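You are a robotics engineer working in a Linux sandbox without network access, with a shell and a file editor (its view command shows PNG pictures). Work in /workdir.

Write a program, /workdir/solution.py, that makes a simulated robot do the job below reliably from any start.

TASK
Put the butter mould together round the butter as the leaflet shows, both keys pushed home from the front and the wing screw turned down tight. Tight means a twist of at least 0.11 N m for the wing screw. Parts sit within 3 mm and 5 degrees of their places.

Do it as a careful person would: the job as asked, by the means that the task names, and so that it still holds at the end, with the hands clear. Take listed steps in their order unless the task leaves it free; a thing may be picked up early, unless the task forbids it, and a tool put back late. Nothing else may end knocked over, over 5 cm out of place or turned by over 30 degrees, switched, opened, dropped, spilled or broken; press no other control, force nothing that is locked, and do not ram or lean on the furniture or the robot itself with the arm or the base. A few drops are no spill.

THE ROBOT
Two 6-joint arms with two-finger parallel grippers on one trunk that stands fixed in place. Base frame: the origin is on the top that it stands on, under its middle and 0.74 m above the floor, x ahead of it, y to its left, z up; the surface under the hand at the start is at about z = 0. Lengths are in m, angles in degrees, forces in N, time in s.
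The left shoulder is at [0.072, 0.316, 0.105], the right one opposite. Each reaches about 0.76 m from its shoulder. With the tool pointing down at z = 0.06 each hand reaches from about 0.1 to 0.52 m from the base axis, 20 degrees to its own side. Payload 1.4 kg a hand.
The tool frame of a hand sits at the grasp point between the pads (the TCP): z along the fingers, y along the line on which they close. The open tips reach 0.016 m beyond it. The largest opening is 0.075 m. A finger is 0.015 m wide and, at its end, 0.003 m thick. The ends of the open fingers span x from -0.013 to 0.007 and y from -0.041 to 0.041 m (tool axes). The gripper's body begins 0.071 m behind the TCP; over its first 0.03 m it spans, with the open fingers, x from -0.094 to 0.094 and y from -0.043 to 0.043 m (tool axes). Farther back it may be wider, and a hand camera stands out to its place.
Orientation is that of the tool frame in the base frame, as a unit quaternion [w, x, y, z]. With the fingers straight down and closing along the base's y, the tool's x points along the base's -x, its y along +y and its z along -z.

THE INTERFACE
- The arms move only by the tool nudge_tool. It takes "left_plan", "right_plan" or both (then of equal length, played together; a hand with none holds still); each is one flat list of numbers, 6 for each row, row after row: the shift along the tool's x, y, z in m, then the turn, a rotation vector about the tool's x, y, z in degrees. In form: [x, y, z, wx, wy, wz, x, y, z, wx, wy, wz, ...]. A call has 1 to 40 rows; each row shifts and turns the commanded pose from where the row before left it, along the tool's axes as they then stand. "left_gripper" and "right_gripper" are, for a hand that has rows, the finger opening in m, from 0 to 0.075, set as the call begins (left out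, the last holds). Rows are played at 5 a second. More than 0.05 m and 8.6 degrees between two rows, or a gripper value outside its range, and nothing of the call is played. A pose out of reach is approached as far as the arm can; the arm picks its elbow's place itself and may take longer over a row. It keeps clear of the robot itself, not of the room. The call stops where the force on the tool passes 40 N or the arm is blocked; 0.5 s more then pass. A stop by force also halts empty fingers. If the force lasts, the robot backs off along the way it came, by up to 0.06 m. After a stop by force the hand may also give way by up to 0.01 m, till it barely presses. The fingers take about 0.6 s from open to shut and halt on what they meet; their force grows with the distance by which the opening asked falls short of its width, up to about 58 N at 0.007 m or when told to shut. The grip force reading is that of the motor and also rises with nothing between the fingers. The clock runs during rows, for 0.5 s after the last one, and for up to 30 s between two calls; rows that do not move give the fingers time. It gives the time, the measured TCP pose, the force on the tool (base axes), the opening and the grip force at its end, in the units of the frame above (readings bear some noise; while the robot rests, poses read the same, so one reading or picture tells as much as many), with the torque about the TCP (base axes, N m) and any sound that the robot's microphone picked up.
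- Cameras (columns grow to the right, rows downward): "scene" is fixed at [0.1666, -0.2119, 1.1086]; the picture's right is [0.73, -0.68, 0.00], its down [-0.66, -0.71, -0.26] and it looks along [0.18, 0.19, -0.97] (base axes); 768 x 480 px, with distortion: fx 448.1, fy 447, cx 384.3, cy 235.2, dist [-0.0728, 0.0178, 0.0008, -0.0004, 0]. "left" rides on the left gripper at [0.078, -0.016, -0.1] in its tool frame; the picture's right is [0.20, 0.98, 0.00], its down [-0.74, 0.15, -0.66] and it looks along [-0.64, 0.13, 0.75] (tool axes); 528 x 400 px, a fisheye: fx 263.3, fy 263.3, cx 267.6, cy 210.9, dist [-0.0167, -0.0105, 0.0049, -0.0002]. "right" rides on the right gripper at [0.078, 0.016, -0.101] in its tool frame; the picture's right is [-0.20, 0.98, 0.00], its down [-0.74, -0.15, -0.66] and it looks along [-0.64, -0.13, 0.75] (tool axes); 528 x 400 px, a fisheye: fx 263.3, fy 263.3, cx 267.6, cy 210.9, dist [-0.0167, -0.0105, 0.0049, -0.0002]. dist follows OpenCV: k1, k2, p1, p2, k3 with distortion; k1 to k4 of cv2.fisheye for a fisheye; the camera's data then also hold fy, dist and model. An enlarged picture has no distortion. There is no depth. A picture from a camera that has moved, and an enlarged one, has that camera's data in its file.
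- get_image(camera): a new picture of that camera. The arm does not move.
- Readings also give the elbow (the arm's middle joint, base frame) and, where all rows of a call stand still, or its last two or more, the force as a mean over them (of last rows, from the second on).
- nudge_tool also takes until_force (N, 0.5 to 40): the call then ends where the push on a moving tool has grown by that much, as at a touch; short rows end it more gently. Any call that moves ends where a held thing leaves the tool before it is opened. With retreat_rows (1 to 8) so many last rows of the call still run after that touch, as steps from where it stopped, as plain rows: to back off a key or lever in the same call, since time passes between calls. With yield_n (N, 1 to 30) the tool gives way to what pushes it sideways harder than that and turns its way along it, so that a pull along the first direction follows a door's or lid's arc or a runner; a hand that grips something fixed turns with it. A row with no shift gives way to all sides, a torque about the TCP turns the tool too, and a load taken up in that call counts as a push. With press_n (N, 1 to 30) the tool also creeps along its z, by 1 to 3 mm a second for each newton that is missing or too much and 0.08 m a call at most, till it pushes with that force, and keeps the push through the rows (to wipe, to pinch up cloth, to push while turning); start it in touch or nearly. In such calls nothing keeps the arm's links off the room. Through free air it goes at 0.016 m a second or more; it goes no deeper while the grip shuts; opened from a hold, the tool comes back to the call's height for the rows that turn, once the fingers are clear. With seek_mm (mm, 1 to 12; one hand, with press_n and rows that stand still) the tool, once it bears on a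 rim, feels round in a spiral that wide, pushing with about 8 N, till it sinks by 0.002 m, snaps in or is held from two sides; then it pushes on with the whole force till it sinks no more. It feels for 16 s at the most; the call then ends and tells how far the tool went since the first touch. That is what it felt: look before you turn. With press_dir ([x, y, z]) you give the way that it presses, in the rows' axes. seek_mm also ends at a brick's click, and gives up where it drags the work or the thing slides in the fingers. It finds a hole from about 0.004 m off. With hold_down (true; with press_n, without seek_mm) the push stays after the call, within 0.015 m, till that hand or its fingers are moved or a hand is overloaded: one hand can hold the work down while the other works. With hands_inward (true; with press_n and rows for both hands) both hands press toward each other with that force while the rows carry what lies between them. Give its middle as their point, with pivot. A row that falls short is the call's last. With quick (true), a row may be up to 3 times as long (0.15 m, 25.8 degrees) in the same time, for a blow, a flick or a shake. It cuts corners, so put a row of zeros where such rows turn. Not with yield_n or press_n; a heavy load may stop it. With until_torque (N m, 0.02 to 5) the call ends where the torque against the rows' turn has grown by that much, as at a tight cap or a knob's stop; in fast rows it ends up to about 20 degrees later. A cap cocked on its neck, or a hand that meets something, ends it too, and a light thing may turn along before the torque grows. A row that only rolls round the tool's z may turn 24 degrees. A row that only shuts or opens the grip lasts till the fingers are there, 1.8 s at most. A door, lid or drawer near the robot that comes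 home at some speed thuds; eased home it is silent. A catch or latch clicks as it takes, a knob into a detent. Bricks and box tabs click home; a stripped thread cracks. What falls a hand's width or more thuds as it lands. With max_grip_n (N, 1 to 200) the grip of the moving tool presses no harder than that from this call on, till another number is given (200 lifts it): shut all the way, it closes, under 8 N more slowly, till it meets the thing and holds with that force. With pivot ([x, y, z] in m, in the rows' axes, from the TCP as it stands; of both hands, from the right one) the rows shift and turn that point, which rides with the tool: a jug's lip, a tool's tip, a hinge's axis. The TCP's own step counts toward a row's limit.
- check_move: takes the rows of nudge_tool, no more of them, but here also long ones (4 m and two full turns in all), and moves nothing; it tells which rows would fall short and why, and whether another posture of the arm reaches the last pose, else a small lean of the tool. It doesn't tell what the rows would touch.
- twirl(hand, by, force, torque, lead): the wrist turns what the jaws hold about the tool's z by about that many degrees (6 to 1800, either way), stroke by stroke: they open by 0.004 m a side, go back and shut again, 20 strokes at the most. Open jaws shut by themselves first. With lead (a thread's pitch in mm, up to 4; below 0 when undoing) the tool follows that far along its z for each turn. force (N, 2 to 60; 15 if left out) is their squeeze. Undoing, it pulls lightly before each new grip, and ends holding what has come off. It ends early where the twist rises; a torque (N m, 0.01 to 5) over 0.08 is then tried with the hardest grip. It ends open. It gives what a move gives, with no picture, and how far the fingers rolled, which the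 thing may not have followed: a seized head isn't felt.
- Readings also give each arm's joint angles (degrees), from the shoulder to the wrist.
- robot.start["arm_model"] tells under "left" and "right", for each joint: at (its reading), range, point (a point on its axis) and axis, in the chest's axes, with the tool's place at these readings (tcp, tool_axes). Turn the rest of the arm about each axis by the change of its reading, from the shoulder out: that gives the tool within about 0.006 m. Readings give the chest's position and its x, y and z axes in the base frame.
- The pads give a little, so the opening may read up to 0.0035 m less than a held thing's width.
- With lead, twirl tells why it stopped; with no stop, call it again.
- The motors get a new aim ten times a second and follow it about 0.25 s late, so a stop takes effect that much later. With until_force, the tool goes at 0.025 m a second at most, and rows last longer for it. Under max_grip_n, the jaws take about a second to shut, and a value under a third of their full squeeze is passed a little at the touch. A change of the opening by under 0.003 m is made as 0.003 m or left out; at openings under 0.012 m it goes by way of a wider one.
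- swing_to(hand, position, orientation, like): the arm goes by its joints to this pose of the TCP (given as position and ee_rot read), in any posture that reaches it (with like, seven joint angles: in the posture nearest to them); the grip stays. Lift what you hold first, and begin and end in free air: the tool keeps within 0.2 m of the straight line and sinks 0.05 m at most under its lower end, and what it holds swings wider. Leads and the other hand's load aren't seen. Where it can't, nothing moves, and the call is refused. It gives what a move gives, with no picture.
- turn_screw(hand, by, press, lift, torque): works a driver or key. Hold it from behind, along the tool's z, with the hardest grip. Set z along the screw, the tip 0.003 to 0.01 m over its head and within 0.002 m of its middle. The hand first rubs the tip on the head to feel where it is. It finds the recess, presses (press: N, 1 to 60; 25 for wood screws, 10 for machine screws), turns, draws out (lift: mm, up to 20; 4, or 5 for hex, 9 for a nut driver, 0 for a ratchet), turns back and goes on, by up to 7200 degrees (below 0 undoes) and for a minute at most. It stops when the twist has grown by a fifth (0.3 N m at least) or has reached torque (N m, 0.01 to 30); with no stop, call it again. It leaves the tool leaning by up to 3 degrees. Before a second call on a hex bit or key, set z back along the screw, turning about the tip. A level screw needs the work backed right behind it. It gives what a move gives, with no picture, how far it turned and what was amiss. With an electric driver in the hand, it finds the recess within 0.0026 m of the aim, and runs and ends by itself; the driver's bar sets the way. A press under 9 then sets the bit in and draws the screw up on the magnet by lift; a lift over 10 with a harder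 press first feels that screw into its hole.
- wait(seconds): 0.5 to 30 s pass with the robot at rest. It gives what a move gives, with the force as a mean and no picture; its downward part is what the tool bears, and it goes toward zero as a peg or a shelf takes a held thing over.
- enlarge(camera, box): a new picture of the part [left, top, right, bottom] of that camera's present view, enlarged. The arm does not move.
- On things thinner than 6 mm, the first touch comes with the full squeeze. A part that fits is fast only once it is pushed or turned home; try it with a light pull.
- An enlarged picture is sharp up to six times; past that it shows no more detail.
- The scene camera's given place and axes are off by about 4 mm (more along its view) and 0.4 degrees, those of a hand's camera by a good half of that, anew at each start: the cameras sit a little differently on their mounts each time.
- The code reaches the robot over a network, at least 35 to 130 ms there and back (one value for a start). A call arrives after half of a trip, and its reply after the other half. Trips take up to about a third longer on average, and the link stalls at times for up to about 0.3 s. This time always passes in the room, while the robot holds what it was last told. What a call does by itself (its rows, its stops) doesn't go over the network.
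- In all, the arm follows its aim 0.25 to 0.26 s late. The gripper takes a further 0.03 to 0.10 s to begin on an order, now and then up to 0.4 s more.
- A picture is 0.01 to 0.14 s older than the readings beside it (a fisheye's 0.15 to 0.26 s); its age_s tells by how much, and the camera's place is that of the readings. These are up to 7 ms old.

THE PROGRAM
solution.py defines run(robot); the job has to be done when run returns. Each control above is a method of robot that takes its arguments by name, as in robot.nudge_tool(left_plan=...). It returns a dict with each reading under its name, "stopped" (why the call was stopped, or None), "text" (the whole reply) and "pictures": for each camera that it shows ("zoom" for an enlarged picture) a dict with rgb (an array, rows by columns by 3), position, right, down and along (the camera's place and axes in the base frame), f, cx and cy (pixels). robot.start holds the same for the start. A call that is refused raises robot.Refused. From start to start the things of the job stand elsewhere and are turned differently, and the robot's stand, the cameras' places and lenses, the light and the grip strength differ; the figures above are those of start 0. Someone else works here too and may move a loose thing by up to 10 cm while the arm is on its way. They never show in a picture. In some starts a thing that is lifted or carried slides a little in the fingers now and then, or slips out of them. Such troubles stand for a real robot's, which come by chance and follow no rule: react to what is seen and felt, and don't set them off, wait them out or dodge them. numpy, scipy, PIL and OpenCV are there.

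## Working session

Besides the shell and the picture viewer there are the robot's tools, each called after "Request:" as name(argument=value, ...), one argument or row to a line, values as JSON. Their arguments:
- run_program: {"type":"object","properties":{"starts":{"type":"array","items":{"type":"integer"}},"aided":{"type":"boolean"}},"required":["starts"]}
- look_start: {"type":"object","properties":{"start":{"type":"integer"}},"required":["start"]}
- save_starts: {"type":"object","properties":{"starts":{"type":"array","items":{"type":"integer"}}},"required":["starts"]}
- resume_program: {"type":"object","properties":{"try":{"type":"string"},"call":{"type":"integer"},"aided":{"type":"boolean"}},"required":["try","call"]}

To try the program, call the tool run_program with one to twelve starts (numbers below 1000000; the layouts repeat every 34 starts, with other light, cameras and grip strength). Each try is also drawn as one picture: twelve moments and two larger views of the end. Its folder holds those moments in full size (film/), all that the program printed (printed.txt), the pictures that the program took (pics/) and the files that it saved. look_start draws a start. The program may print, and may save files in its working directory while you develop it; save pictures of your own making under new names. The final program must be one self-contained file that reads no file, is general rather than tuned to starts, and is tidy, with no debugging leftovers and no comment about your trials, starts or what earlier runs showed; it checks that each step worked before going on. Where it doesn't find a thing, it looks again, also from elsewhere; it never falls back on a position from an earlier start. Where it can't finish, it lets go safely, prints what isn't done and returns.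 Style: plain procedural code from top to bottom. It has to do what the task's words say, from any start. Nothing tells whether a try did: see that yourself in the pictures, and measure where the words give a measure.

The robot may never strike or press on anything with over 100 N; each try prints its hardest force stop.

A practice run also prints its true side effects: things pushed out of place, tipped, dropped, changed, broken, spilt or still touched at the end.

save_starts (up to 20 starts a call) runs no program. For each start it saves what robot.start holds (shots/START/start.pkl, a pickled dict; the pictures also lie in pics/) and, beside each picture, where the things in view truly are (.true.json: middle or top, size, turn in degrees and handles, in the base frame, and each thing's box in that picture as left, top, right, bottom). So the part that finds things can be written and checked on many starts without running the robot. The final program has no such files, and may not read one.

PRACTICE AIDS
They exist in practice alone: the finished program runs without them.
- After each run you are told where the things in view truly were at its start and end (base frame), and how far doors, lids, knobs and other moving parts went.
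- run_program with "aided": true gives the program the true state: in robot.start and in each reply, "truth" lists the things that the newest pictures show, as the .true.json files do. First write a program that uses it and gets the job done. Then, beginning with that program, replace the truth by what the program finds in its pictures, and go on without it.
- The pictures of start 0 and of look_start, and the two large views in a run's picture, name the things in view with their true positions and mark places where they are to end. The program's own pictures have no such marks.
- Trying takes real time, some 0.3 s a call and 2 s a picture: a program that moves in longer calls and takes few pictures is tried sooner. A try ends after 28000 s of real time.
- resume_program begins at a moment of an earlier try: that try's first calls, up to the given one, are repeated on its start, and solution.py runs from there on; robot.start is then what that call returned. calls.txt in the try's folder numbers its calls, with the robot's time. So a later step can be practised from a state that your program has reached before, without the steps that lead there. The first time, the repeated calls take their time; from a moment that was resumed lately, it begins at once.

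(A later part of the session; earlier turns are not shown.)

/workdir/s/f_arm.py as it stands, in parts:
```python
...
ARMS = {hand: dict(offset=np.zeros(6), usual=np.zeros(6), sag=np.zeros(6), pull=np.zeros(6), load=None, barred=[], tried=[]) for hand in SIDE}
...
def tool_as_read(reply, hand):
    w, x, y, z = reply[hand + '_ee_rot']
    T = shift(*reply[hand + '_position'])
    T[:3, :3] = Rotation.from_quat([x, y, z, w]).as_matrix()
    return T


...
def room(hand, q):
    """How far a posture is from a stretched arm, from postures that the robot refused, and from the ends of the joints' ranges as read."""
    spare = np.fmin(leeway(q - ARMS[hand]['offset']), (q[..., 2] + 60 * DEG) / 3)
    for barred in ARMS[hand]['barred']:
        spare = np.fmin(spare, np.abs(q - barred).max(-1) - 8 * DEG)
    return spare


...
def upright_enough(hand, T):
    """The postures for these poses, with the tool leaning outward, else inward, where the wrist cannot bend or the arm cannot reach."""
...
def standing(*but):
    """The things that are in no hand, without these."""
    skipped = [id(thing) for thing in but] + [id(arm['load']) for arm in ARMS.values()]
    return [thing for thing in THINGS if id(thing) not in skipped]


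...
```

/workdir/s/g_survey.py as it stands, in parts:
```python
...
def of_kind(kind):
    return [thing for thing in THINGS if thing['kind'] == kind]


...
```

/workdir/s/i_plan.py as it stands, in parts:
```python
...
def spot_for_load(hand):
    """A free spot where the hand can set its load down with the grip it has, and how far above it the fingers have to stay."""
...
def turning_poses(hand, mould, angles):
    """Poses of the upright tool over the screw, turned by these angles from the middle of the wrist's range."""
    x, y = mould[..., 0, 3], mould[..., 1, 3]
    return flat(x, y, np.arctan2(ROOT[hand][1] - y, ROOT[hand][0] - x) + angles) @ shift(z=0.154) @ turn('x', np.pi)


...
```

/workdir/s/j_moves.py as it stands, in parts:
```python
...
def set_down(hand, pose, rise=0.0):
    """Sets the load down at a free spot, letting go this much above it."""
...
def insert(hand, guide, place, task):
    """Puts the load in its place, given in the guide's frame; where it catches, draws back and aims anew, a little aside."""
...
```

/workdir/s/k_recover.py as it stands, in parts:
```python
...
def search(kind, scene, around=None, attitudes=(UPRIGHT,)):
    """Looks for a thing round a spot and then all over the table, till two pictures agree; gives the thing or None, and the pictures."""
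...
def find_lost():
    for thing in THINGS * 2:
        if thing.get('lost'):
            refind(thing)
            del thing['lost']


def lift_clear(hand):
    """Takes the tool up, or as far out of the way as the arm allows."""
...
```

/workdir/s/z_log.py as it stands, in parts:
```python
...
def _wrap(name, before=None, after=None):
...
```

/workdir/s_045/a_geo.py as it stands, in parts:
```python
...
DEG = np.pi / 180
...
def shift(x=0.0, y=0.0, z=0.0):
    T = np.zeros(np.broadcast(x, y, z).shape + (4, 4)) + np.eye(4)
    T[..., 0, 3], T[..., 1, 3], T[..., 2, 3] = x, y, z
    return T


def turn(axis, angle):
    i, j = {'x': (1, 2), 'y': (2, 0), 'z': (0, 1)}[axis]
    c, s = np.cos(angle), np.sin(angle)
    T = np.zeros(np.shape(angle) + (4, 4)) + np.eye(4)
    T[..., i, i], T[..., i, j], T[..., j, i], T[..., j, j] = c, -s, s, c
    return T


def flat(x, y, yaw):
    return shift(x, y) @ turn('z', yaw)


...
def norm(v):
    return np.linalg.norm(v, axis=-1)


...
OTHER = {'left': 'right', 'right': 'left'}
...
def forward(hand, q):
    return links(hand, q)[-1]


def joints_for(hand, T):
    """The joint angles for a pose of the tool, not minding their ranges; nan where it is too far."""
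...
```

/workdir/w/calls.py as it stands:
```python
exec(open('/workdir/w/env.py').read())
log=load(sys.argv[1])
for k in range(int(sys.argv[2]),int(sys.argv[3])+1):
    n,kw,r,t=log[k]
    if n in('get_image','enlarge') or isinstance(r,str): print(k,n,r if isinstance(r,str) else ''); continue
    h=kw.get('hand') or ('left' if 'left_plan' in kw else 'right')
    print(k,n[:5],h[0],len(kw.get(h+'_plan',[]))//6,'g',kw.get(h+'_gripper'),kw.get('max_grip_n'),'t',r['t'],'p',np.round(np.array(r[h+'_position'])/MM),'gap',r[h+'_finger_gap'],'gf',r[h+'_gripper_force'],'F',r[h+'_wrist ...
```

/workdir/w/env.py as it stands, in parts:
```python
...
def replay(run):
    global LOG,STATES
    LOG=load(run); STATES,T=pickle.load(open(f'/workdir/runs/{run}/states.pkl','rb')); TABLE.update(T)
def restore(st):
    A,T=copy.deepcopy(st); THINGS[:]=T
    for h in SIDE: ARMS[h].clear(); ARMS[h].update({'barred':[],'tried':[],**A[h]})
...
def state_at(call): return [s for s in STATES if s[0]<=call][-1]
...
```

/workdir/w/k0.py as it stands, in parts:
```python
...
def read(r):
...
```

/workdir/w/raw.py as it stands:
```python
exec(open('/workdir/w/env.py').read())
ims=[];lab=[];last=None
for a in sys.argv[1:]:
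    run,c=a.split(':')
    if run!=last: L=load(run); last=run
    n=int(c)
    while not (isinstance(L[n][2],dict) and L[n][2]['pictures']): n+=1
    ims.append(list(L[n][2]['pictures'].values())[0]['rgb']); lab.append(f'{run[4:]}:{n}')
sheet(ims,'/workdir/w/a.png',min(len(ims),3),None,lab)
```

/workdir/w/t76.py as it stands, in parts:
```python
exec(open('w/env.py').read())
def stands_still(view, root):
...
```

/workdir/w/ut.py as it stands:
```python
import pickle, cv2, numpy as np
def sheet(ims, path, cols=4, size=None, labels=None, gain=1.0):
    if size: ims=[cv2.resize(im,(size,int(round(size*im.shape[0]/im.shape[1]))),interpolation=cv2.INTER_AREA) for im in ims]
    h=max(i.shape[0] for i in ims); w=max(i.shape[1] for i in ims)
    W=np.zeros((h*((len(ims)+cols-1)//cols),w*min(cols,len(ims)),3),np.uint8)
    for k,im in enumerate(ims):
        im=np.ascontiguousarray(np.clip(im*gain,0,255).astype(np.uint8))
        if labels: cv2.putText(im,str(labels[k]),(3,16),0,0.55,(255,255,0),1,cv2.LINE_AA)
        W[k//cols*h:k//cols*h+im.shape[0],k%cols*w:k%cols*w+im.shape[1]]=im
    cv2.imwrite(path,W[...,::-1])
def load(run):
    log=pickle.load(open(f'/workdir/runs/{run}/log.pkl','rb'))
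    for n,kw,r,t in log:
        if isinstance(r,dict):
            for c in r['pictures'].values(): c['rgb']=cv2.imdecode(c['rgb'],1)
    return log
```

```bash
cd /workdir; python3 - <<'E'
import sys; sys.path.insert(0,'w'); from ed import ed
ed('h_look', '''    for root in standing(*but, *of_kind('leaflet'), *of_kind('slab')):
''', '''    for root in [] if ARMS[OTHER[view['hand']]]['load'] else standing(*but, *of_kind('leaflet'), *of_kind('slab')):
''')
ed('k_recover', '''            lift_clear(hand)
        if arm['load'] and part['doubts'] > 1:
            set_down(hand, *spot_for_load(hand))
            part['lost'] = True
    find_lost()
''', '''            lift_clear(hand)
    find_lost()
    for hand, arm in ARMS.items():
        part = arm['load']
        if part and part['doubts'] > 1:
            set_down(hand, *spot_for_load(hand))
            part['lost'] = True
            find_lost()
''')
ed('z_log', "_wrap('refind');", "_wrap('refind'); _wrap('check_neighbours');")
E
for r in 52 53 69 70 71 72 75 77; do echo == $r; grep -v "  look\|  again\|  gap\|mount\|  feed\|survey\|lettering\|  stroke\| insert \|  snug\|inspect\|  seat\| pick \|STEP [a-z ]*$" runs/045_start$r/trace.txt | cut -c1-130 | grep -v STOPPED | tr '\n' ';' | sed 's/  */ /g' | cut -c1-2600; echo; done
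```

```text
== 52
 56 set_down (185.0,-125.0,0.0,0.0); 78 set_down (447.0,152.5,20.7,150.0); 87 drag left (509.2,328.9,0.0,-2.3) -> (309.2,268.9,0.0,27.7); 107 base at (320.3,275.2,0.0,28.5); 128 set_down (310.0,-350.0,0.0,0.0); 137 drag left (320.3,275.2,0.0,28.5) -> (300.3,275.2,0.0,28.5); 156 base at (317.0,278.9,0.0,30.1); 169 set_down (535.0,375.0,0.0,-60.0); 250 TROUBLE play the left arm stopped: stopped in row 1 (left hand): the held thing left the tool; the commanded pose is now the ; 252 STEP butter+; 607 set_down (210.0,-225.0,0.0,-60.0); 687 set_down (260.0,-50.0,0.0,0.0); 803 set_down (285.0,-175.0,0.0,30.0); 882 set_down (261.0,25.0,20.7,-90.0); 949 TROUBLE check_seat the wing screw does not sit in its place; 949 STEP recover+; 949 STEP wing screw+; 957 STEP recover++; 957 found_at_home False; 957 search group; 965 found ('(375.6,299.6,0.0,23.6)', np.float64(0.79)) 2; 965 STEP wing screw++;1306 TROUBLE tighten the wing screw does not get tight;1306 STEP recover+++;1308 STEP tighten+;1498 TROUBLE tighten the wing screw does not get tight;1498 STEP recover++++;1500 STEP tighten++;1675 TROUBLE tighten the wing screw does not get tight;1675 STEP recover+++++;1677 STEP tighten+++;1873 STEP recover++++++;

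== 53
 38 drag left (468.0,207.0,0.0,5.2) -> (328.0,207.0,0.0,-54.8); 57 base at (335.1,212.6,0.0,-52.8); 73 set_down (210.0,0.0,0.0,-60.0); 82 drag left (335.1,212.6,0.0,-52.8) -> (295.1,192.6,0.0,-72.8); 105 base at (305.9,184.8,0.0,-73.6); 121 set_down (510.0,200.0,0.0,-120.0); 190 set_down (306.8,184.0,43.9,46.3); 617 set_down (310.0,-225.0,0.0,-150.0);

== 69
 38 drag left (421.5,158.0,0.0,-82.8) -> (301.5,178.0,0.0,-72.8); 64 base at (362.6,185.7,0.0,-71.0); 82 set_down (410.0,-425.0,0.0,0.0); 91 drag left (362.6,185.7,0.0,-71.0) -> (222.6,85.7,0.0,-101.0); 110 base at (239.3,83.6,0.0,-102.5); 125 set_down (235.0,-200.0,0.0,-120.0); 147 set_down (360.0,-50.0,0.0,60.0); 551 TROUBLE shut the left fingers shut to 0 mm on a thing of 54 mm; 553 STEP bridge bar+; 561 STEP recover+; 563 found_at_home False; 575 fallen_near bar [557. 235. 25.] 0.13 (609.3,223.9,19.1,75.1) [ 0. 0.01 -1. ] m0.95/854 gain 0.58; 587 fallen_near bar [609. 224. 11.] 0.14 (610.4,223.4,2.9,75.3) [ 0.01 -0.01 1. ] m0.96/925 gain 0.58; 587 settled (610.3,223.4,0.0,75.3) [ 0. -0. 1.] False; 587 STEP bridge bar++; 587 push bar (610.3,223.4,0.0,75.3); 607 found_at_home False; 619 fallen_near bar [522. 245. 25.] 0.13 (553.0,240.0,1.7,-105.9) [-0. 0. 1.] m0.96/860 gain 0.56; 631 fallen_near bar [553. 240. 10.] 0.14 (553.6,239.4,18.8,-105.9) [-0. -0.01 -1. ] m0.96/852 gain 0.59; 631 settled (553.7,239.4,0.0,-105.9) [-0. 0. 1.] False;1154 STEP recover++;

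== 70
 53 set_down (210.0,450.0,0.0,90.0); 62 drag left (439.4,105.6,0.0,-88.3) -> (279.4,105.6,0.0,171.7); 83 base at (284.6,99.7,0.0,171.2); 134 wriggle True; 239 wriggle True; 591 set_down (285.0,-250.0,0.0,-150.0);

== 71
 38 drag left (414.1,110.0,0.0,-162.5) -> (294.1,110.0,0.0,177.5); 63 base at (296.3,104.4,0.0,177.1); 427 wriggle True; 550 set_down (185.0,-150.0,0.0,-150.0);

== 72
 38 drag left (404.7,114.2,0.0,-88.4) -> (304.7,134.2,0.0,-48.4); 60 base at (319.4,142.5,0.0,-45.9); 60 drag left (319.4,142.5,0.0,-45.9) -> (299.4,142.5,0.0,-45.9); 71 TROUBLE drag the base is not where it was; 73 found_at_home False; 73 search base; 81 found ('(354.6,53.5,0.0,133.9)', np.float64(0.85)) 2; 81 STEP pattern block+; 81 drag left (354.6,53.5,0.0,-46.1) -> (294.6,133.5,0.0,-46.1); 103 base at (301.4,136.6,0.0,-44.3); 139 wriggle True; 160 set_down (285.4,-115.1,5.0,46.5); 599 set_down (260.0,-325.0,0.0,-150.0); 688 wriggle True; 999 STEP recover+;

== 75
 59 set_down (235.0,475.0,0.0,-90.0); 68 drag left (396.0,138.9,0.0,88.7) -> (236.0,118.9,0.0,88.7); 88 base at (243.2,124.0,0.0,90.2); 106 set_down (285.0,-200.0,0.0,-30.0); 128 set_down (435.0,125.0,0.0,60.0); 149 found_at_home False; 161 fallen_near pattern [413. 123. 25.] 0.13 (527.0,103.6,15.1,-118.8) [ 0.01 0.02 -1. ] m0.91/354 gain 0.54; 174 fallen_near pattern [527. 104. 9.] 0.07 (518.8,102.4,6.9,-119.5) [-0.01 -0.01 1. ] m0.86/1271 gain 0.52; 174 settled (518.9,102.3,0.0,-119.5) [-0. -0. 1.] False; 174 STEP pattern block+; 245 set_down (247.1,125.5,43.9,30.5); 370 TROUBLE check_seat the back side does not sit in its place; 370 STEP recover+; 370 STEP back side+; 709 set_down (285.0,-175.0,0.0,30.0); 862 wriggle True; 916 TROUBLE tighten the wing screw binds before it is down; 916 STEP recover++; 916 STEP tighten+;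 986 TROUBLE tighten the wing screw binds before it is down; 986 STEP recover+++; 986 STEP tighten++;1290 STEP recover++++;

== 77
 53 set_down (185.0,100.0,0.0,-90.0); 62 drag left (437.5,214.0,0.0,-85.5) -> (337.5,214.0,0.0,-85.5); 82 base at (339.0,215.7,0.0,-84.1); 100 set_down (185.0,-125.0,0.0,30.0); 172 set_down (411.8,7.0,5.0,-113.3); 481 set_down (210.0,-225.0,0.0,-90.0); 592 wriggle True;
```

```bash
cd /workdir; awk '$1>=890' runs/045_start52/trace.txt | cut -c1-150 | sed 's/np.float64//g' | awk 'NR<60 || NR%6==0' | head -110
```

```text
 891 pick left screw (261.0,25.0,20.7,-90.0) grip [ 0. 10. 45.] tilt 72 lean 0  up [ 0.    0.97 -0.26]
 895   look l screw m0.81/416 w0.80 shift [ 0.5  1.5 -5.1]
 898   look l screw m0.80/433 w0.81 shift [-0.3 -0.9  0.9]
 901   look l screw m0.80/425 w0.80 shift [0.6 0.1 0.1]
 903   gap 49.0 59.8
 907   look l | load m0.77/360 slip [-0.2 -1.  -1.7] [-0.3  0.1  0.2]
 907 insert wing screw
 911   look l bar m0.86/223 w0.75 shift [ 3.6 -1.   4.5] | load m0.80/377 off [ 0.6  5.2 24.9] [-2.3 -0.5  0.2]
 914   look l bar m0.84/197 w0.78 shift [ 0.1  0.4 -0.1] | load m0.80/367 off [-0.6 -0.3 26. ] [-0.2  0.2 -0. ]
 918   look l bar m0.79/214 w0.78 shift [0.1 0.7 0.2] | load m0.81/363 off [ 0.2 -0.7 13.5] [-0.2  0.  -0.1]
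 921   look l bar m0.80/216 w0.77 shift [0.6 0.7 0.5] | load m0.81/374 off [ 0.4  0.2 13.8] [ 0.2 -0.1  0.1]
 923   feed [-0.4  1.  -2.2]
 925   look l bar m0.74/230 w0.73 shift [0.2 0.3 0.1] | load m0.85/359 off [ 0.1 -0.3  0.2] [ 0.3 -0.  -0.1]
 934   again l 0.30 w0.28
 936   again l 0.33 w0.29
 938   look l screw m0.33/176 w0.28 shift [ -5.7 -22.4  -6.4] at (-3.2,1.1,117.2,-33.9)
 938 inspect screw
 945   again r 0.42 w0.23
 947   again r 0.60 w0.53
 949   look r screw m0.77/276 w0.62 shift [-53.3  56.6  33.9] at (5.8,0.9,120.4,-30.7)
 949 TROUBLE check_seat the wing screw does not sit in its place
 949 STEP recover+
 949 STEP wing screw+
 949 pick right screw (338.9,305.2,120.4,-2.1) grip [  0. -10.  45.] tilt -72 lean 0  up [-0.  0.  1.]
 953   again r 0.71 w0.24
 955   again r 0.70 w0.23
 957   look r screw m0.69/434 w0.23 shift [-14.  -40.9  -5.6] at (16.4,-1.7,119.1,-26.5)
 957 TROUBLE pick the screw is not where it was
 957 STEP recover++
 957 found_at_home False
 957 search group
 965   found ('(375.6,299.6,0.0,23.6)', (0.79)) 2
 965 STEP wing screw++
 965 pick right screw (391.4,304.6,119.1,-2.9) grip [  0. -10.  43.] tilt -82 lean 0  up [-0.   -0.02  1.  ]
 971   again r 0.75 w0.41
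 973   again r 0.75 w0.43
 975   look r screw m0.76/339 w0.42 shift [-15.1  11.   -5.8] at (16.2,-1.9,118.0,-25.1)
 978   again r 0.74 w0.41
 980   again r 0.73 w0.46
 982   look r screw m0.74/389 w0.50 shift [-0.1  0.7  1.1] at (15.9,0.3,119.2,-24.5)
 985   again r 0.75 w0.43
 987   again r 0.74 w0.46
 989   look r screw m0.73/391 w0.47 shift [-0.9  0.3 -0. ] at (15.2,2.5,120.6,-24.1)
 992   again r 0.76 w0.49
 994   again r 0.76 w0.49
 996   look r screw m0.76/394 w0.50 shift [-0.5  0.1  0.4] at (14.6,2.4,120.3,-24.1)
 999   again r 0.72 w0.50
1001   again r 0.72 w0.50
1003   look r screw m0.69/406 w0.50 shift [-1.1  0.1 -0.4] at (14.1,3.1,122.8,-24.0)
1005   gap 48.7 60.0
1009   look r | load m0.66/386 slip [ 0.8 12.2 -0.8] [15.7 -0.4 -0. ]
1009 insert wing screw
1013   again r 0.63 w0.54
1015   again r 0.67 w0.54
1017   look r bar m0.67/424 w0.48 shift [-11.5  -6.7  -9.1] | load m0.71/355 off [ 0.8  2.  -0.3] [ 0.7  0.1 -6.5]
1020   again r 0.71 w0.51
1022   again r 0.71 w0.52
1024   look r bar m0.71/431 w0.53 shift [-0.4 -2.7 -1.7] | load m0.73/356 off [ 0.6  1.9 -0.2] [ 0.8  0.1 -0.9]
1027   again r 0.71 w0.49
1029   again r 0.71 w0.49
1043   again r 0.72 w0.52
1057   look r bar m0.72/419 w0.58 shift [ 2.6  2.9 -5.9] | load m0.77/320 off [ 0.2  1.8 -0.5] [ 0.1  0.1 -0.3]
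1073   look r bar m0.71/420 w0.56 shift [ 0.   0.1 -0.3] | load m0.76/316 off [ 0.1  1.7 -0.5] [ 0.7  0.2 -0.1]
1088   look r bar m0.70/419 w0.59 shift [ 1.7  1.3 -1.5] | load m0.75/318 off [ 0.1  1.5 -0.5] [0.5 0.1 0. ]
1102 STEP tighten
1121   gap 47.6 60.2
1137   gap 47.9 59.9
1162   gap 47.9 59.9
1178   gap 47.6 60.1
1203   gap 47.9 59.9
1221   gap 47.9 60.1
1237   gap 47.9 60.1
1263   gap 47.9 59.8
1278   gap 47.9 59.7
1294   gap 47.9 60.3
1315   look l screw m0.81/366 w0.78 shift [0.6 0.7 0.2] at (0.7,0.4,117.8,-33.1)
1330   stroke False [0.09, 0.1, 0.07, 0.11] 0
1346   stroke False [0.05, 0.1, 0.07, 0.06] 0
1371   stroke False [0.06, 0.12, 0.09, 0.09] 0
1388   stroke False [0.09, 0.07, 0.07, 0.09] 0
1404   stroke False [0.1, 0.13, 0.08, 0.08] 0
1428   stroke False [0.08, 0.14, 0.1, 0.1] 0
1443   stroke False [0.1, 0.12, 0.12, 0.07] 0
1458   stroke False [0.07, 0.09, 0.07, 0.02] 0
1472   stroke False [0.07, 0.02, 0.09, 0.05] 0
1497   stroke False [0.08, 0.09, 0.08, 0.1] 0
1510   look l screw m0.81/366 w0.77 shift [ 0.6 -0.  -0. ] at (0.6,1.2,115.1,146.0)
1526   look l screw m0.79/401 w0.73 shift [-1.1  1.1  0.3] at (0.7,1.2,115.0,118.7)
1541   look l screw m0.79/405 w0.67 shift [ 0.3 -0.   0.3] at (0.4,0.6,114.7,101.2)
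1556   look l screw m0.83/405 w0.80 shift [ 0.6  0.7 -0.3] at (0.3,-0.1,115.0,79.9)
1570   look l screw m0.80/399 w0.77 shift [0.  1.1 0.4] at (0.4,0.2,115.1,72.9)
1596   look l screw m0.75/400 w0.72 shift [ 2.1  0.2 -0.4] at (0.0,0.8,114.0,-55.8)
1610   look l screw m0.79/401 w0.73 shift [-0.8  0.9 -0.2] at (0.9,0.8,113.8,-71.0)
1624   look l screw m0.78/397 w0.67 shift [ 0.1  0.  -0.1] at (0.8,0.4,113.7,-79.3)
1640   look l screw m0.80/414 w0.77 shift [-0.  -0.4 -0.1] at (0.2,-0.4,114.0,-102.1)
1654   look l screw m0.74/406 w0.73 shift [-1.  -0.5  0.6] at (-0.8,0.2,113.9,-115.0)
1675 TROUBLE tighten the wing screw does not get tight
1688   stroke False [0.08, 0.13, 0.08, 0.09] 0
1702   stroke False [0.08, 0.09, 0.07, 0.03] 0
1715   stroke False [0.09, 0.07, 0.03, 0.1] 0
1731   stroke False [0.04, 0.08, 0.1, 0.01] 0
1758   stroke False [0.11, 0.12, 0.11, 0.11] 0
1773   stroke False [0.11, 0.08, 0.12, 0.09] 0
1790   stroke False [0.11, 0.09, 0.09, 0.08] 0
1817   stroke False [0.1, 0.09, 0.1, 0.08] 0
1833   stroke False [0.11, 0.08, 0.09, 0.05] 0
1865   stroke True [0.09, 0.11, 0.09, 0.16] 2
```

```bash
cd /workdir; awk '$1>=835' runs/045_start75/trace.txt | cut -c1-150 | sed 's/np.float64//g' | head -60; awk '$1>=530 && $1<=562' runs/045_start69/trace.txt | cut -c1-150
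```

```text
 835   look l | load m0.74/413 slip [-0.2 -1.2  2.2] [-1.9 -0.   0. ]
 835 insert wing screw
 839   look l bar m0.84/391 w0.69 shift [-1.9  5.5 -3.1] | load m0.70/421 off [ 6.2 -1.3 24.7] [-1.5 -0.7  0.3]
 842   look l bar m0.85/377 w0.68 shift [-0.3 -0.4 -0.2] | load m0.71/410 off [ 0.1 -1.2 29. ] [-0.  -0.1 -0. ]
 846   look l bar m0.80/405 w0.67 shift [-0.7 -1.  -0.2] | load m0.72/414 off [ 0.8  0.3 14.3] [ 0.  -0.6 -0.1]
 849   look l bar m0.79/407 w0.67 shift [-0.3 -0.6 -0.4] | load m0.73/421 off [-0.5  0.5 12.6] [ 0.1  0.3 -0.2]
 852   look l bar m0.79/418 w0.68 shift [-0.1 -0.5 -0.5] | load m0.74/417 off [ 0.3 -0.7 13.1] [ 0.  -0.1  0. ]
 855   look l bar m0.79/413 w0.67 shift [ 0.1 -0.  -0.5] | load m0.72/415 off [-0.8  0.5 13.6] [-0.   0.2  0. ]
 858   look l bar m0.79/414 w0.68 shift [-0.3 -0.9 -0.3] | load m0.73/419 off [-0.3 -0.2 13. ] [ 0.  -0.2  0. ]
 862   wriggle True
 862   feed [0.8 0.6 0.9]
 864   look l bar m0.71/400 w0.65 shift [-1.3  0.2 -0.3] | load m0.73/383 off [-0.  -0.2  0.7] [-1.   0.4 -0.3]
 870   look l screw m0.75/413 w0.57 shift [0.1 0.  2.1] at (-1.1,1.8,123.2,55.1)
 870 STEP tighten
 874   look l screw m0.75/335 w0.71 shift [ 3.4  3.5 -0.6] at (-0.0,0.3,122.5,55.2)
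 877   look l screw m0.77/372 w0.73 shift [-0.6  0.7 -1. ] at (0.0,0.2,122.3,55.1)
 880   look l screw m0.78/369 w0.75 shift [-0.6  0.5 -0.2] at (0.1,0.3,122.2,55.0)
 882   gap 47.5 55.9
 908   stroke True [0.09, 0.38] 33
 910 inspect screw
 916   look r screw m0.78/291 w0.80 shift [ 3.3 -2.8 -4.7] at (-0.5,0.1,122.5,18.9)
 916 TROUBLE tighten the wing screw binds before it is down
 916 STEP recover++
 916 STEP tighten+
 922   look l screw m0.77/346 w0.77 shift [-3.4  4.5 -1.9] at (-0.2,0.0,121.4,19.3)
 925   look l screw m0.77/379 w0.76 shift [ 0.3  0.5 -1. ] at (-0.1,-0.1,121.3,19.3)
 928   look l screw m0.79/377 w0.75 shift [-0.3  0.3 -0.1] at (-0.1,-0.2,121.2,19.3)
 930   gap 47.5 55.9
 978   stroke True [0.09, 0.38, 0.28, 0.53] 87
 980 inspect screw
 986   look r screw m0.80/282 w0.80 shift [ 6.  -2.3 -3.6] at (0.2,0.7,121.0,-60.3)
 986 TROUBLE tighten the wing screw binds before it is down
 986 STEP recover+++
 986 STEP tighten++
 992   look l screw m0.76/370 w0.75 shift [ 1.1  6.7 -3.5] at (-0.8,0.2,121.0,-60.3)
 995   look l screw m0.79/383 w0.74 shift [-0.4 -1.7 -1.2] at (-1.1,0.3,120.9,-60.4)
 998   look l screw m0.79/386 w0.73 shift [-0.3 -1.1 -0.1] at (-1.2,0.3,120.9,-60.4)
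1000   gap 47.5 56.2
1013   stroke False [0.14, 0.13, 0.08, 0.09] 87
1017   look l screw m0.76/411 w0.72 shift [1.4 1.7 0.4] at (0.4,0.2,120.5,-135.3)
1019   gap 47.9 56.1
1037   stroke False [0.12, 0.11, 0.08, 0.14] 87
1041   look l screw m0.75/407 w0.70 shift [-0.5 -0.2  1. ] at (0.1,0.0,119.6,47.7)
1043   gap 47.9 55.9
1062   stroke False [0.12, 0.06, 0.06, 0.12] 87
1066   look l screw m0.76/409 w0.71 shift [-0.1  0.6  0.2] at (0.2,0.2,118.2,-133.0)
1068   gap 48.2 55.9
1087   stroke False [0.1, 0.12, 0.09, 0.1] 87
1091   look l screw m0.75/407 w0.71 shift [-1.4  0.4  0.5] at (0.0,-0.7,117.5,46.5)
1093   gap 48.2 56.4
1111   stroke False [0.09, 0.1, 0.05, 0.12] 87
1115   look l screw m0.76/405 w0.71 shift [0.7 0.4 0.7] at (-0.0,0.1,116.3,-132.7)
1117   gap 48.5 55.8
1135   stroke False [0.11, 0.11, 0.12, 0.08] 87
1139   look l screw m0.77/408 w0.73 shift [-1.3 -0.   1. ] at (0.0,-0.5,115.6,47.4)
1141   gap 48.2 55.2
1160   stroke False [0.11, 0.07, 0.12, 0.11] 87
1164   look l screw m0.76/404 w0.73 shift [-0.6  0.3  0.7] at (-0.0,-0.3,114.7,-133.3)
1166   gap 48.5 55.7
1184   stroke False [0.11, 0.11, 0.13, 0.08] 87
 531   look r press m0.79/377 w0.79 shift [-1.4 -2.1 -0.4] at (-0.7,-0.0,75.8,0.2)
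 531   seat [0.81 0.32 0.54]
 531 STEP bridge bar
 531 pick left bar (581.6,230.6,0.0,75.5) grip [ 0.  0. 22.] tilt 0 lean 7  up [0. 0. 1.]
 537   look l bar m0.77/577 w0.75 shift [-0.1  6.  -6.5]
 540   look l bar m0.78/580 w0.76 shift [-0.7 -0.2  1.6]
 543   look l bar m0.82/585 w0.73 shift [ 0.2 -1.7  0.3]
 546   look l bar m0.83/571 w0.75 shift [-0.6 -1.2  0.2]
 549   look l bar m0.82/570 w0.73 shift [-0.3 -1.6  0.5]
 551 TROUBLE shut the left fingers shut to 0 mm on a thing of 54 mm
 551 STEP recover
 553 STEP bridge bar+
 553 pick left bar (559.3,234.1,0.0,73.4) grip [ 0.  0. 18.] tilt -35 lean 0  up [0. 0. 1.]
 557   again l 0.24 w0.04
 559   again l 0.30 w0.05
 561   look l bar m0.29/347 w0.04 shift [-3.5  2.7  1.4]
 561 TROUBLE pick the bar is not where it was
 561 STEP recover+
```

```bash
cd /workdir; python3 w/calls.py 045_start52 922 932 | cut -c1-220; awk '$1>=1100 && $1<=1165' runs/045_start52/trace.txt | cut -c1-150; cat runs/045_start{53,69,70,71,72,74,75,77}/trace.txt | grep " look " | python3 -c "
import sys,re,numpy as np
v=[(np.linalg.norm([float(x) for x in m.group(1).split()]),l) for l in sys.stdin for m in [re.search(r'shift \[([^\]]*)\]',l)] if m]
v.sort(reverse=True); print(len(v),np.percentile([a for a,_ in v],[50,90,99])); print(''.join(l[:90].rstrip()+'\n' for _,l in v[:14]))"; python3 w/raw.py 045_start52:924 045_start52:932 045_start52:1012
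```

```text
922 nudge l 4 g None None t 1363.9 p [308. 281. 173.] gap 0.049 gf 60.5 F [-0.7, 1.8, 1.1] 
923 nudge l 4 g None None t 1365.5 p [308. 281. 166.] gap 0.049 gf 60.2 F [0.0, 0.6, 3.0] 
924 get_image 
925 enlarge 
926 nudge l 3 g None None t 1368.0 p [308. 282. 168.] gap 0.049 gf 59.4 F [-2.6, -4.4, -2.3] 
927 nudge l 1 g 0.058 None t 1369.4 p [308. 282. 168.] gap 0.058 gf 0.0 F [-0.7, -1.4, -0.2] 
928 nudge l 5 g None None t 1371.2 p [308. 283. 189.] gap 0.058 gf 0.0 F [1.1, -0.1, 0.0] 
929 nudge l 40 g None None t 1380.0 p [429. 375. 137.] gap 0.058 gf 0.1 F [-2.3, -1.4, 0.6] 
930 nudge l 40 g None None t 1388.8 p [489. 423. 208.] gap 0.058 gf 0.1 F [1.4, -7.0, 4.8] 
931 nudge l 40 g None None t 1397.6 p [500. 429. 164.] gap 0.058 gf 0.1 F [3.0, -5.4, 6.4] 
932 nudge l 22 g None None t 1402.7 p [505. 429. 192.] gap 0.058 gf 0.0 F [7.8, -0.3, 1.2] 
1102   look r screw m0.70/353 w0.70 shift [10.8 -1.  -4.1] at (-1.1,-0.8,124.2,-74.7)
1102 STEP tighten
1108   look l screw m0.81/354 w0.81 shift [2.6 2.1 0.2] at (-0.2,0.3,122.9,-74.4)
1111   look l screw m0.83/380 w0.80 shift [ 0.3 -0.3 -0.2] at (-0.1,0.4,122.6,-74.4)
1113   gap 47.6 60.2
1115   stroke False [0.09, 0.09, 0.13] 0
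1119   look l screw m0.79/417 w0.79 shift [ 0.4  0.2 -0.3] at (0.3,0.1,122.1,-90.7)
1121   gap 47.6 60.2
1122   stroke False [0.09, 0.09, 0.13, 0.1] 0
1126   look l screw m0.80/420 w0.78 shift [ 0.6 -0.1 -0. ] at (0.5,0.1,122.0,-93.2)
1128   gap 47.6 60.3
1131   stroke False [0.1, 0.08, 0.07, 0.13] 0
1135   look l screw m0.77/418 w0.75 shift [-0.3  0.3  0.4] at (-0.6,0.5,121.5,-118.9)
1137   gap 47.9 59.9
1147   stroke False [0.11, 0.1, 0.1, 0.09] 0
1151   look l screw m0.79/417 w0.79 shift [-0.5  0.7 -0.1] at (-0.1,-0.3,120.9,145.9)
1153   gap 47.6 60.5
1156   stroke False [0.09, 0.13, 0.07, 0.07] 0
1160   look l screw m0.77/414 w0.73 shift [ 1.3 -0.6  0.6] at (-0.0,0.0,121.0,116.1)
1162   gap 47.9 59.9
1164   stroke False [0.07, 0.07, 0.13, 0.09] 0
1154 [ 1.36014705  6.05607058 12.15466003]
  48   look l base m0.54/886 w0.41 shift [ 71.1  -4.2 -25.8]
 636   look l key m0.72/324 w0.64 shift [ 0.  52.5 -7.9]
  71   look l base m0.36/1170 w0.15 shift [ 34.6 -28.    3.4]
 147   look l pattern m0.06/1345 w0.06 shift [-17.2 -27.6  -9.6]
  97   look l base m0.75/1118 w0.73 shift [22.5 -3.8 -9.1]
 169   look l butter m0.71/246 w0.59 shift [-5.7  0.6 17.9]
 496   look l press m0.82/507 w0.81 shift [ -5.5  -7.6 -11. ]
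 370   look r side m0.84/348 w0.78 shift [-10.    7.9  -6.1] at (10.6,32.3,28.3,0.1)
 724   look l key m0.70/397 w0.68 shift [-11.4   4.6  -5.9]
 224   look r base m0.80/511 w0.79 shift [ 0.8 10.9 -8.1] | load m0.81/217 off [ 10.5 -10.
 741   look l key m0.60/266 w0.60 shift [-12.    5.2  -3.4]
 178   look l pattern m0.91/1808 w0.90 shift [ 3.8  7.2 -9.1]
 175   look l base m0.80/675 w0.71 shift [-0.3 -9.8 -7.1] | load m0.92/1644 off [  1.1  13
 606   look l key m0.65/268 w0.65 shift [-10.1   5.5  -3.5]
```

View /workdir/w/a.png

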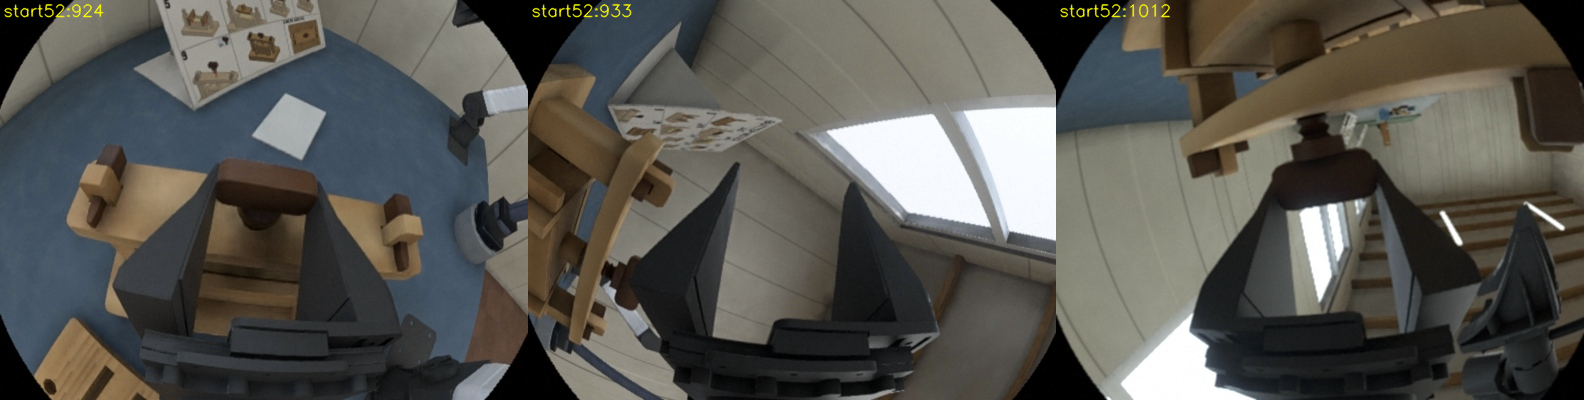

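```bash
cd /workdir; cat > w/t77.py <<'E'
exec(open('w/env.py').read())
replay('045_start52')
for n in range(921,933):
    r=LOG[n][2]
    if 'left_joint angles' in r: print(n,r['left_joint angles'],joints_for('left',tool_as_read(r,'left'))/DEG,[k for k in r if 'reach' in k])
restore(state_at(925)[-1]); h='left'; print(ARMS[h]['aim']/DEG,ARMS[h]['offset']/DEG)
T=forward(h,ARMS[h]['aim'])
for dz in np.arange(0,.07,.01): print(dz,joints_for(h,shift(z=dz)@T)/DEG,upright_enough(h,shift(z=dz)@T)/DEG)
E
python3 w/t77.py
```

```text
922 [-38.2, -1.3, 0.0, 130.5, 76.3, 24.1, 69.3] [ 38.27  -1.32  40.55  76.23  65.92 -69.26] []
923 [-38.4, -0.1, 0.0, 131.5, 74.7, 23.8, 68.6] [ 38.38   0.    41.33  74.88  66.09 -68.34] []
926 [-37.9, 6.2, 0.0, 126.5, 83.1, 25.5, 57.9] [ 37.86   6.17  36.5   83.03  64.52 -57.97] []
927 [-37.9, 6.2, 0.0, 126.5, 83.1, 25.5, 58.0] [ 37.87   6.08  36.52  82.93  64.46 -58.3 ] []
928 [-38.1, 3.8, 0.0, 123.8, 87.3, 25.3, 56.9] [ 38.1    3.71  33.77  87.28  64.68 -57.05] []
929 [-37.3, 10.4, 0.0, 124.4, -4.2, 18.3, 30.0] [ 37.35  10.38  34.41  -4.07  71.64 -29.9 ] []
930 [-37.3, 17.5, 0.0, 125.3, -79.0, 14.9, 5.5] [ 37.29  17.45  35.31 -78.88  75.17  -5.48] []
931 [-36.9, 23.7, 0.0, 125.2, -76.6, 9.9, -20.6] [ 36.92  23.6   35.19 -76.12  80.21  20.95] []
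932 [-36.6, 21.3, 0.0, 122.7, -72.6, 7.4, -35.8] [ 36.56  21.41  32.74 -72.88  82.61  35.63] []
[ 38.63   0.02  41.52  71.23  67.73 -65.47] [-0.03 -0.24 -0.15 -3.26  1.66  2.63]
0.0 [ 38.63   0.02  41.52  71.23  67.73 -65.47] [ 38.63   0.02  41.52  71.23  67.73 -65.47]
0.01 [ 38.63  -1.07  40.05  73.78  67.73 -65.47] [ 38.63  -1.07  40.05  73.78  67.73 -65.47]
0.02 [ 38.63  -2.04  38.51  76.3   67.73 -65.47] [ 38.63  -2.04  38.51  76.3   67.73 -65.47]
0.03 [ 38.63  -2.91  36.9   78.78  67.73 -65.47] [ 38.63  -2.91  36.9   78.78  67.73 -65.47]
0.04 [ 38.63  -3.68  35.21  81.23  67.73 -65.47] [ 38.63  -3.68  35.21  81.23  67.73 -65.47]
0.05 [ 38.63  -4.34  33.45  83.65  67.73 -65.47] [ 38.66  -4.31  33.62  83.46  68.03 -65.06]
0.06 [ 38.63  -4.9   31.62  86.04  67.73 -65.47] [ 38.88  -4.28  34.    83.52  72.27 -59.04]
0.07 [ 38.63  -5.36  29.72  88.41  67.73 -65.47] [  37.44   17.55   35.89 -232.04   87.39   29.89]
```

```bash
cd /workdir; cat > w/t78.py <<'E'
exec(open('w/env.py').read())
replay('045_start52'); restore(state_at(1120)[-1]); h='left'; bar=of_kind('bar')[0]
print(bar['pose'][:2,3],ARMS[h]['offset']/DEG)
for tilt in (0,8,-8,16,-16):
    T=turning_poses(h,bar['pose'],np.arange(-90,91,30)*DEG)@turn('y',tilt*DEG)
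    q=joints_for(h,T); print(tilt,room(h,q)/DEG,q[:,3]/DEG)
ARMS[h]['offset']*=0
for r in np.arange(.1,.5,.03):
    print(round(r,2),[round(float(min(room(h,joints_for(h,turning_poses(h,flat(.06+r,.3,0),np.arange(-90,91,30)*DEG)@turn('y',tilt*DEG))))/DEG),1) for tilt in (0,8,-8,16,-16,25,-25)])
E
python3 w/t78.py
```

```text
[0.36 0.26] [-0.2  -0.48 -0.08 -3.35  1.7   1.79]
0 [2.24 1.45 0.65 0.31 0.65 1.45 2.24] [82.41 83.19 84.   84.34 84.   83.19 82.41]
8 [ 2.09 -2.99 -6.99 -8.53 -6.99 -2.99  2.09] [82.56 87.64 91.64 93.18 91.64 87.64 82.56]
-8 [1.83 5.6  8.22 9.14 8.22 5.6  1.83] [82.82 79.05 76.43 75.5  76.43 79.05 82.82]
16 [  1.41  -7.71 -14.71 -17.43 -14.71  -7.71   1.41] [ 83.24  92.36  99.35 102.08  99.35  92.36  83.24]
-16 [ 0.8   9.42 15.72 18.   15.72  9.42  0.8 ] [83.85 75.23 68.92 66.65 68.92 75.23 83.85]
0.1 [-5.2, -5.8, -5.7, -7.1, -8.0, -10.0, -12.7]
0.13 [-1.6, -2.2, -2.2, -5.6, -4.0, -9.6, -7.8]
0.16 [1.3, -0.6, 0.8, -5.1, -0.8, -10.0, -4.0]
0.19 [3.5, -0.1, 3.1, -5.4, 1.7, -11.2, -1.1]
0.22 [5.1, -0.3, 4.6, -6.5, 3.4, -13.2, 0.9]
0.25 [5.8, -1.4, 5.5, -8.5, 4.3, -16.1, 2.0]
0.28 [4.7, -3.4, 5.5, -11.5, 4.5, -20.5, 2.4]
0.31 [2.8, -6.5, 4.8, -16.1, 3.8, -27.4, 1.9]
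0.34 [-0.3, -11.4, 3.2, -24.2, 2.3, -57.3, 0.4]
0.37 [-5.3, -21.3, 0.6, -57.3, -0.3, -57.3, -2.1]
0.4 [-16.3, -57.3, -3.5, -57.3, -4.5, -57.3, -6.2]
0.43 [-57.3, -57.3, -10.9, -57.3, -12.0, -57.3, -13.9]
0.46 [-57.3, -57.3, -57.3, -57.3, -57.3, -57.3, -57.3]
0.49 [-57.3, -57.3, -57.3, -57.3, -57.3, -57.3, -57.3]
```

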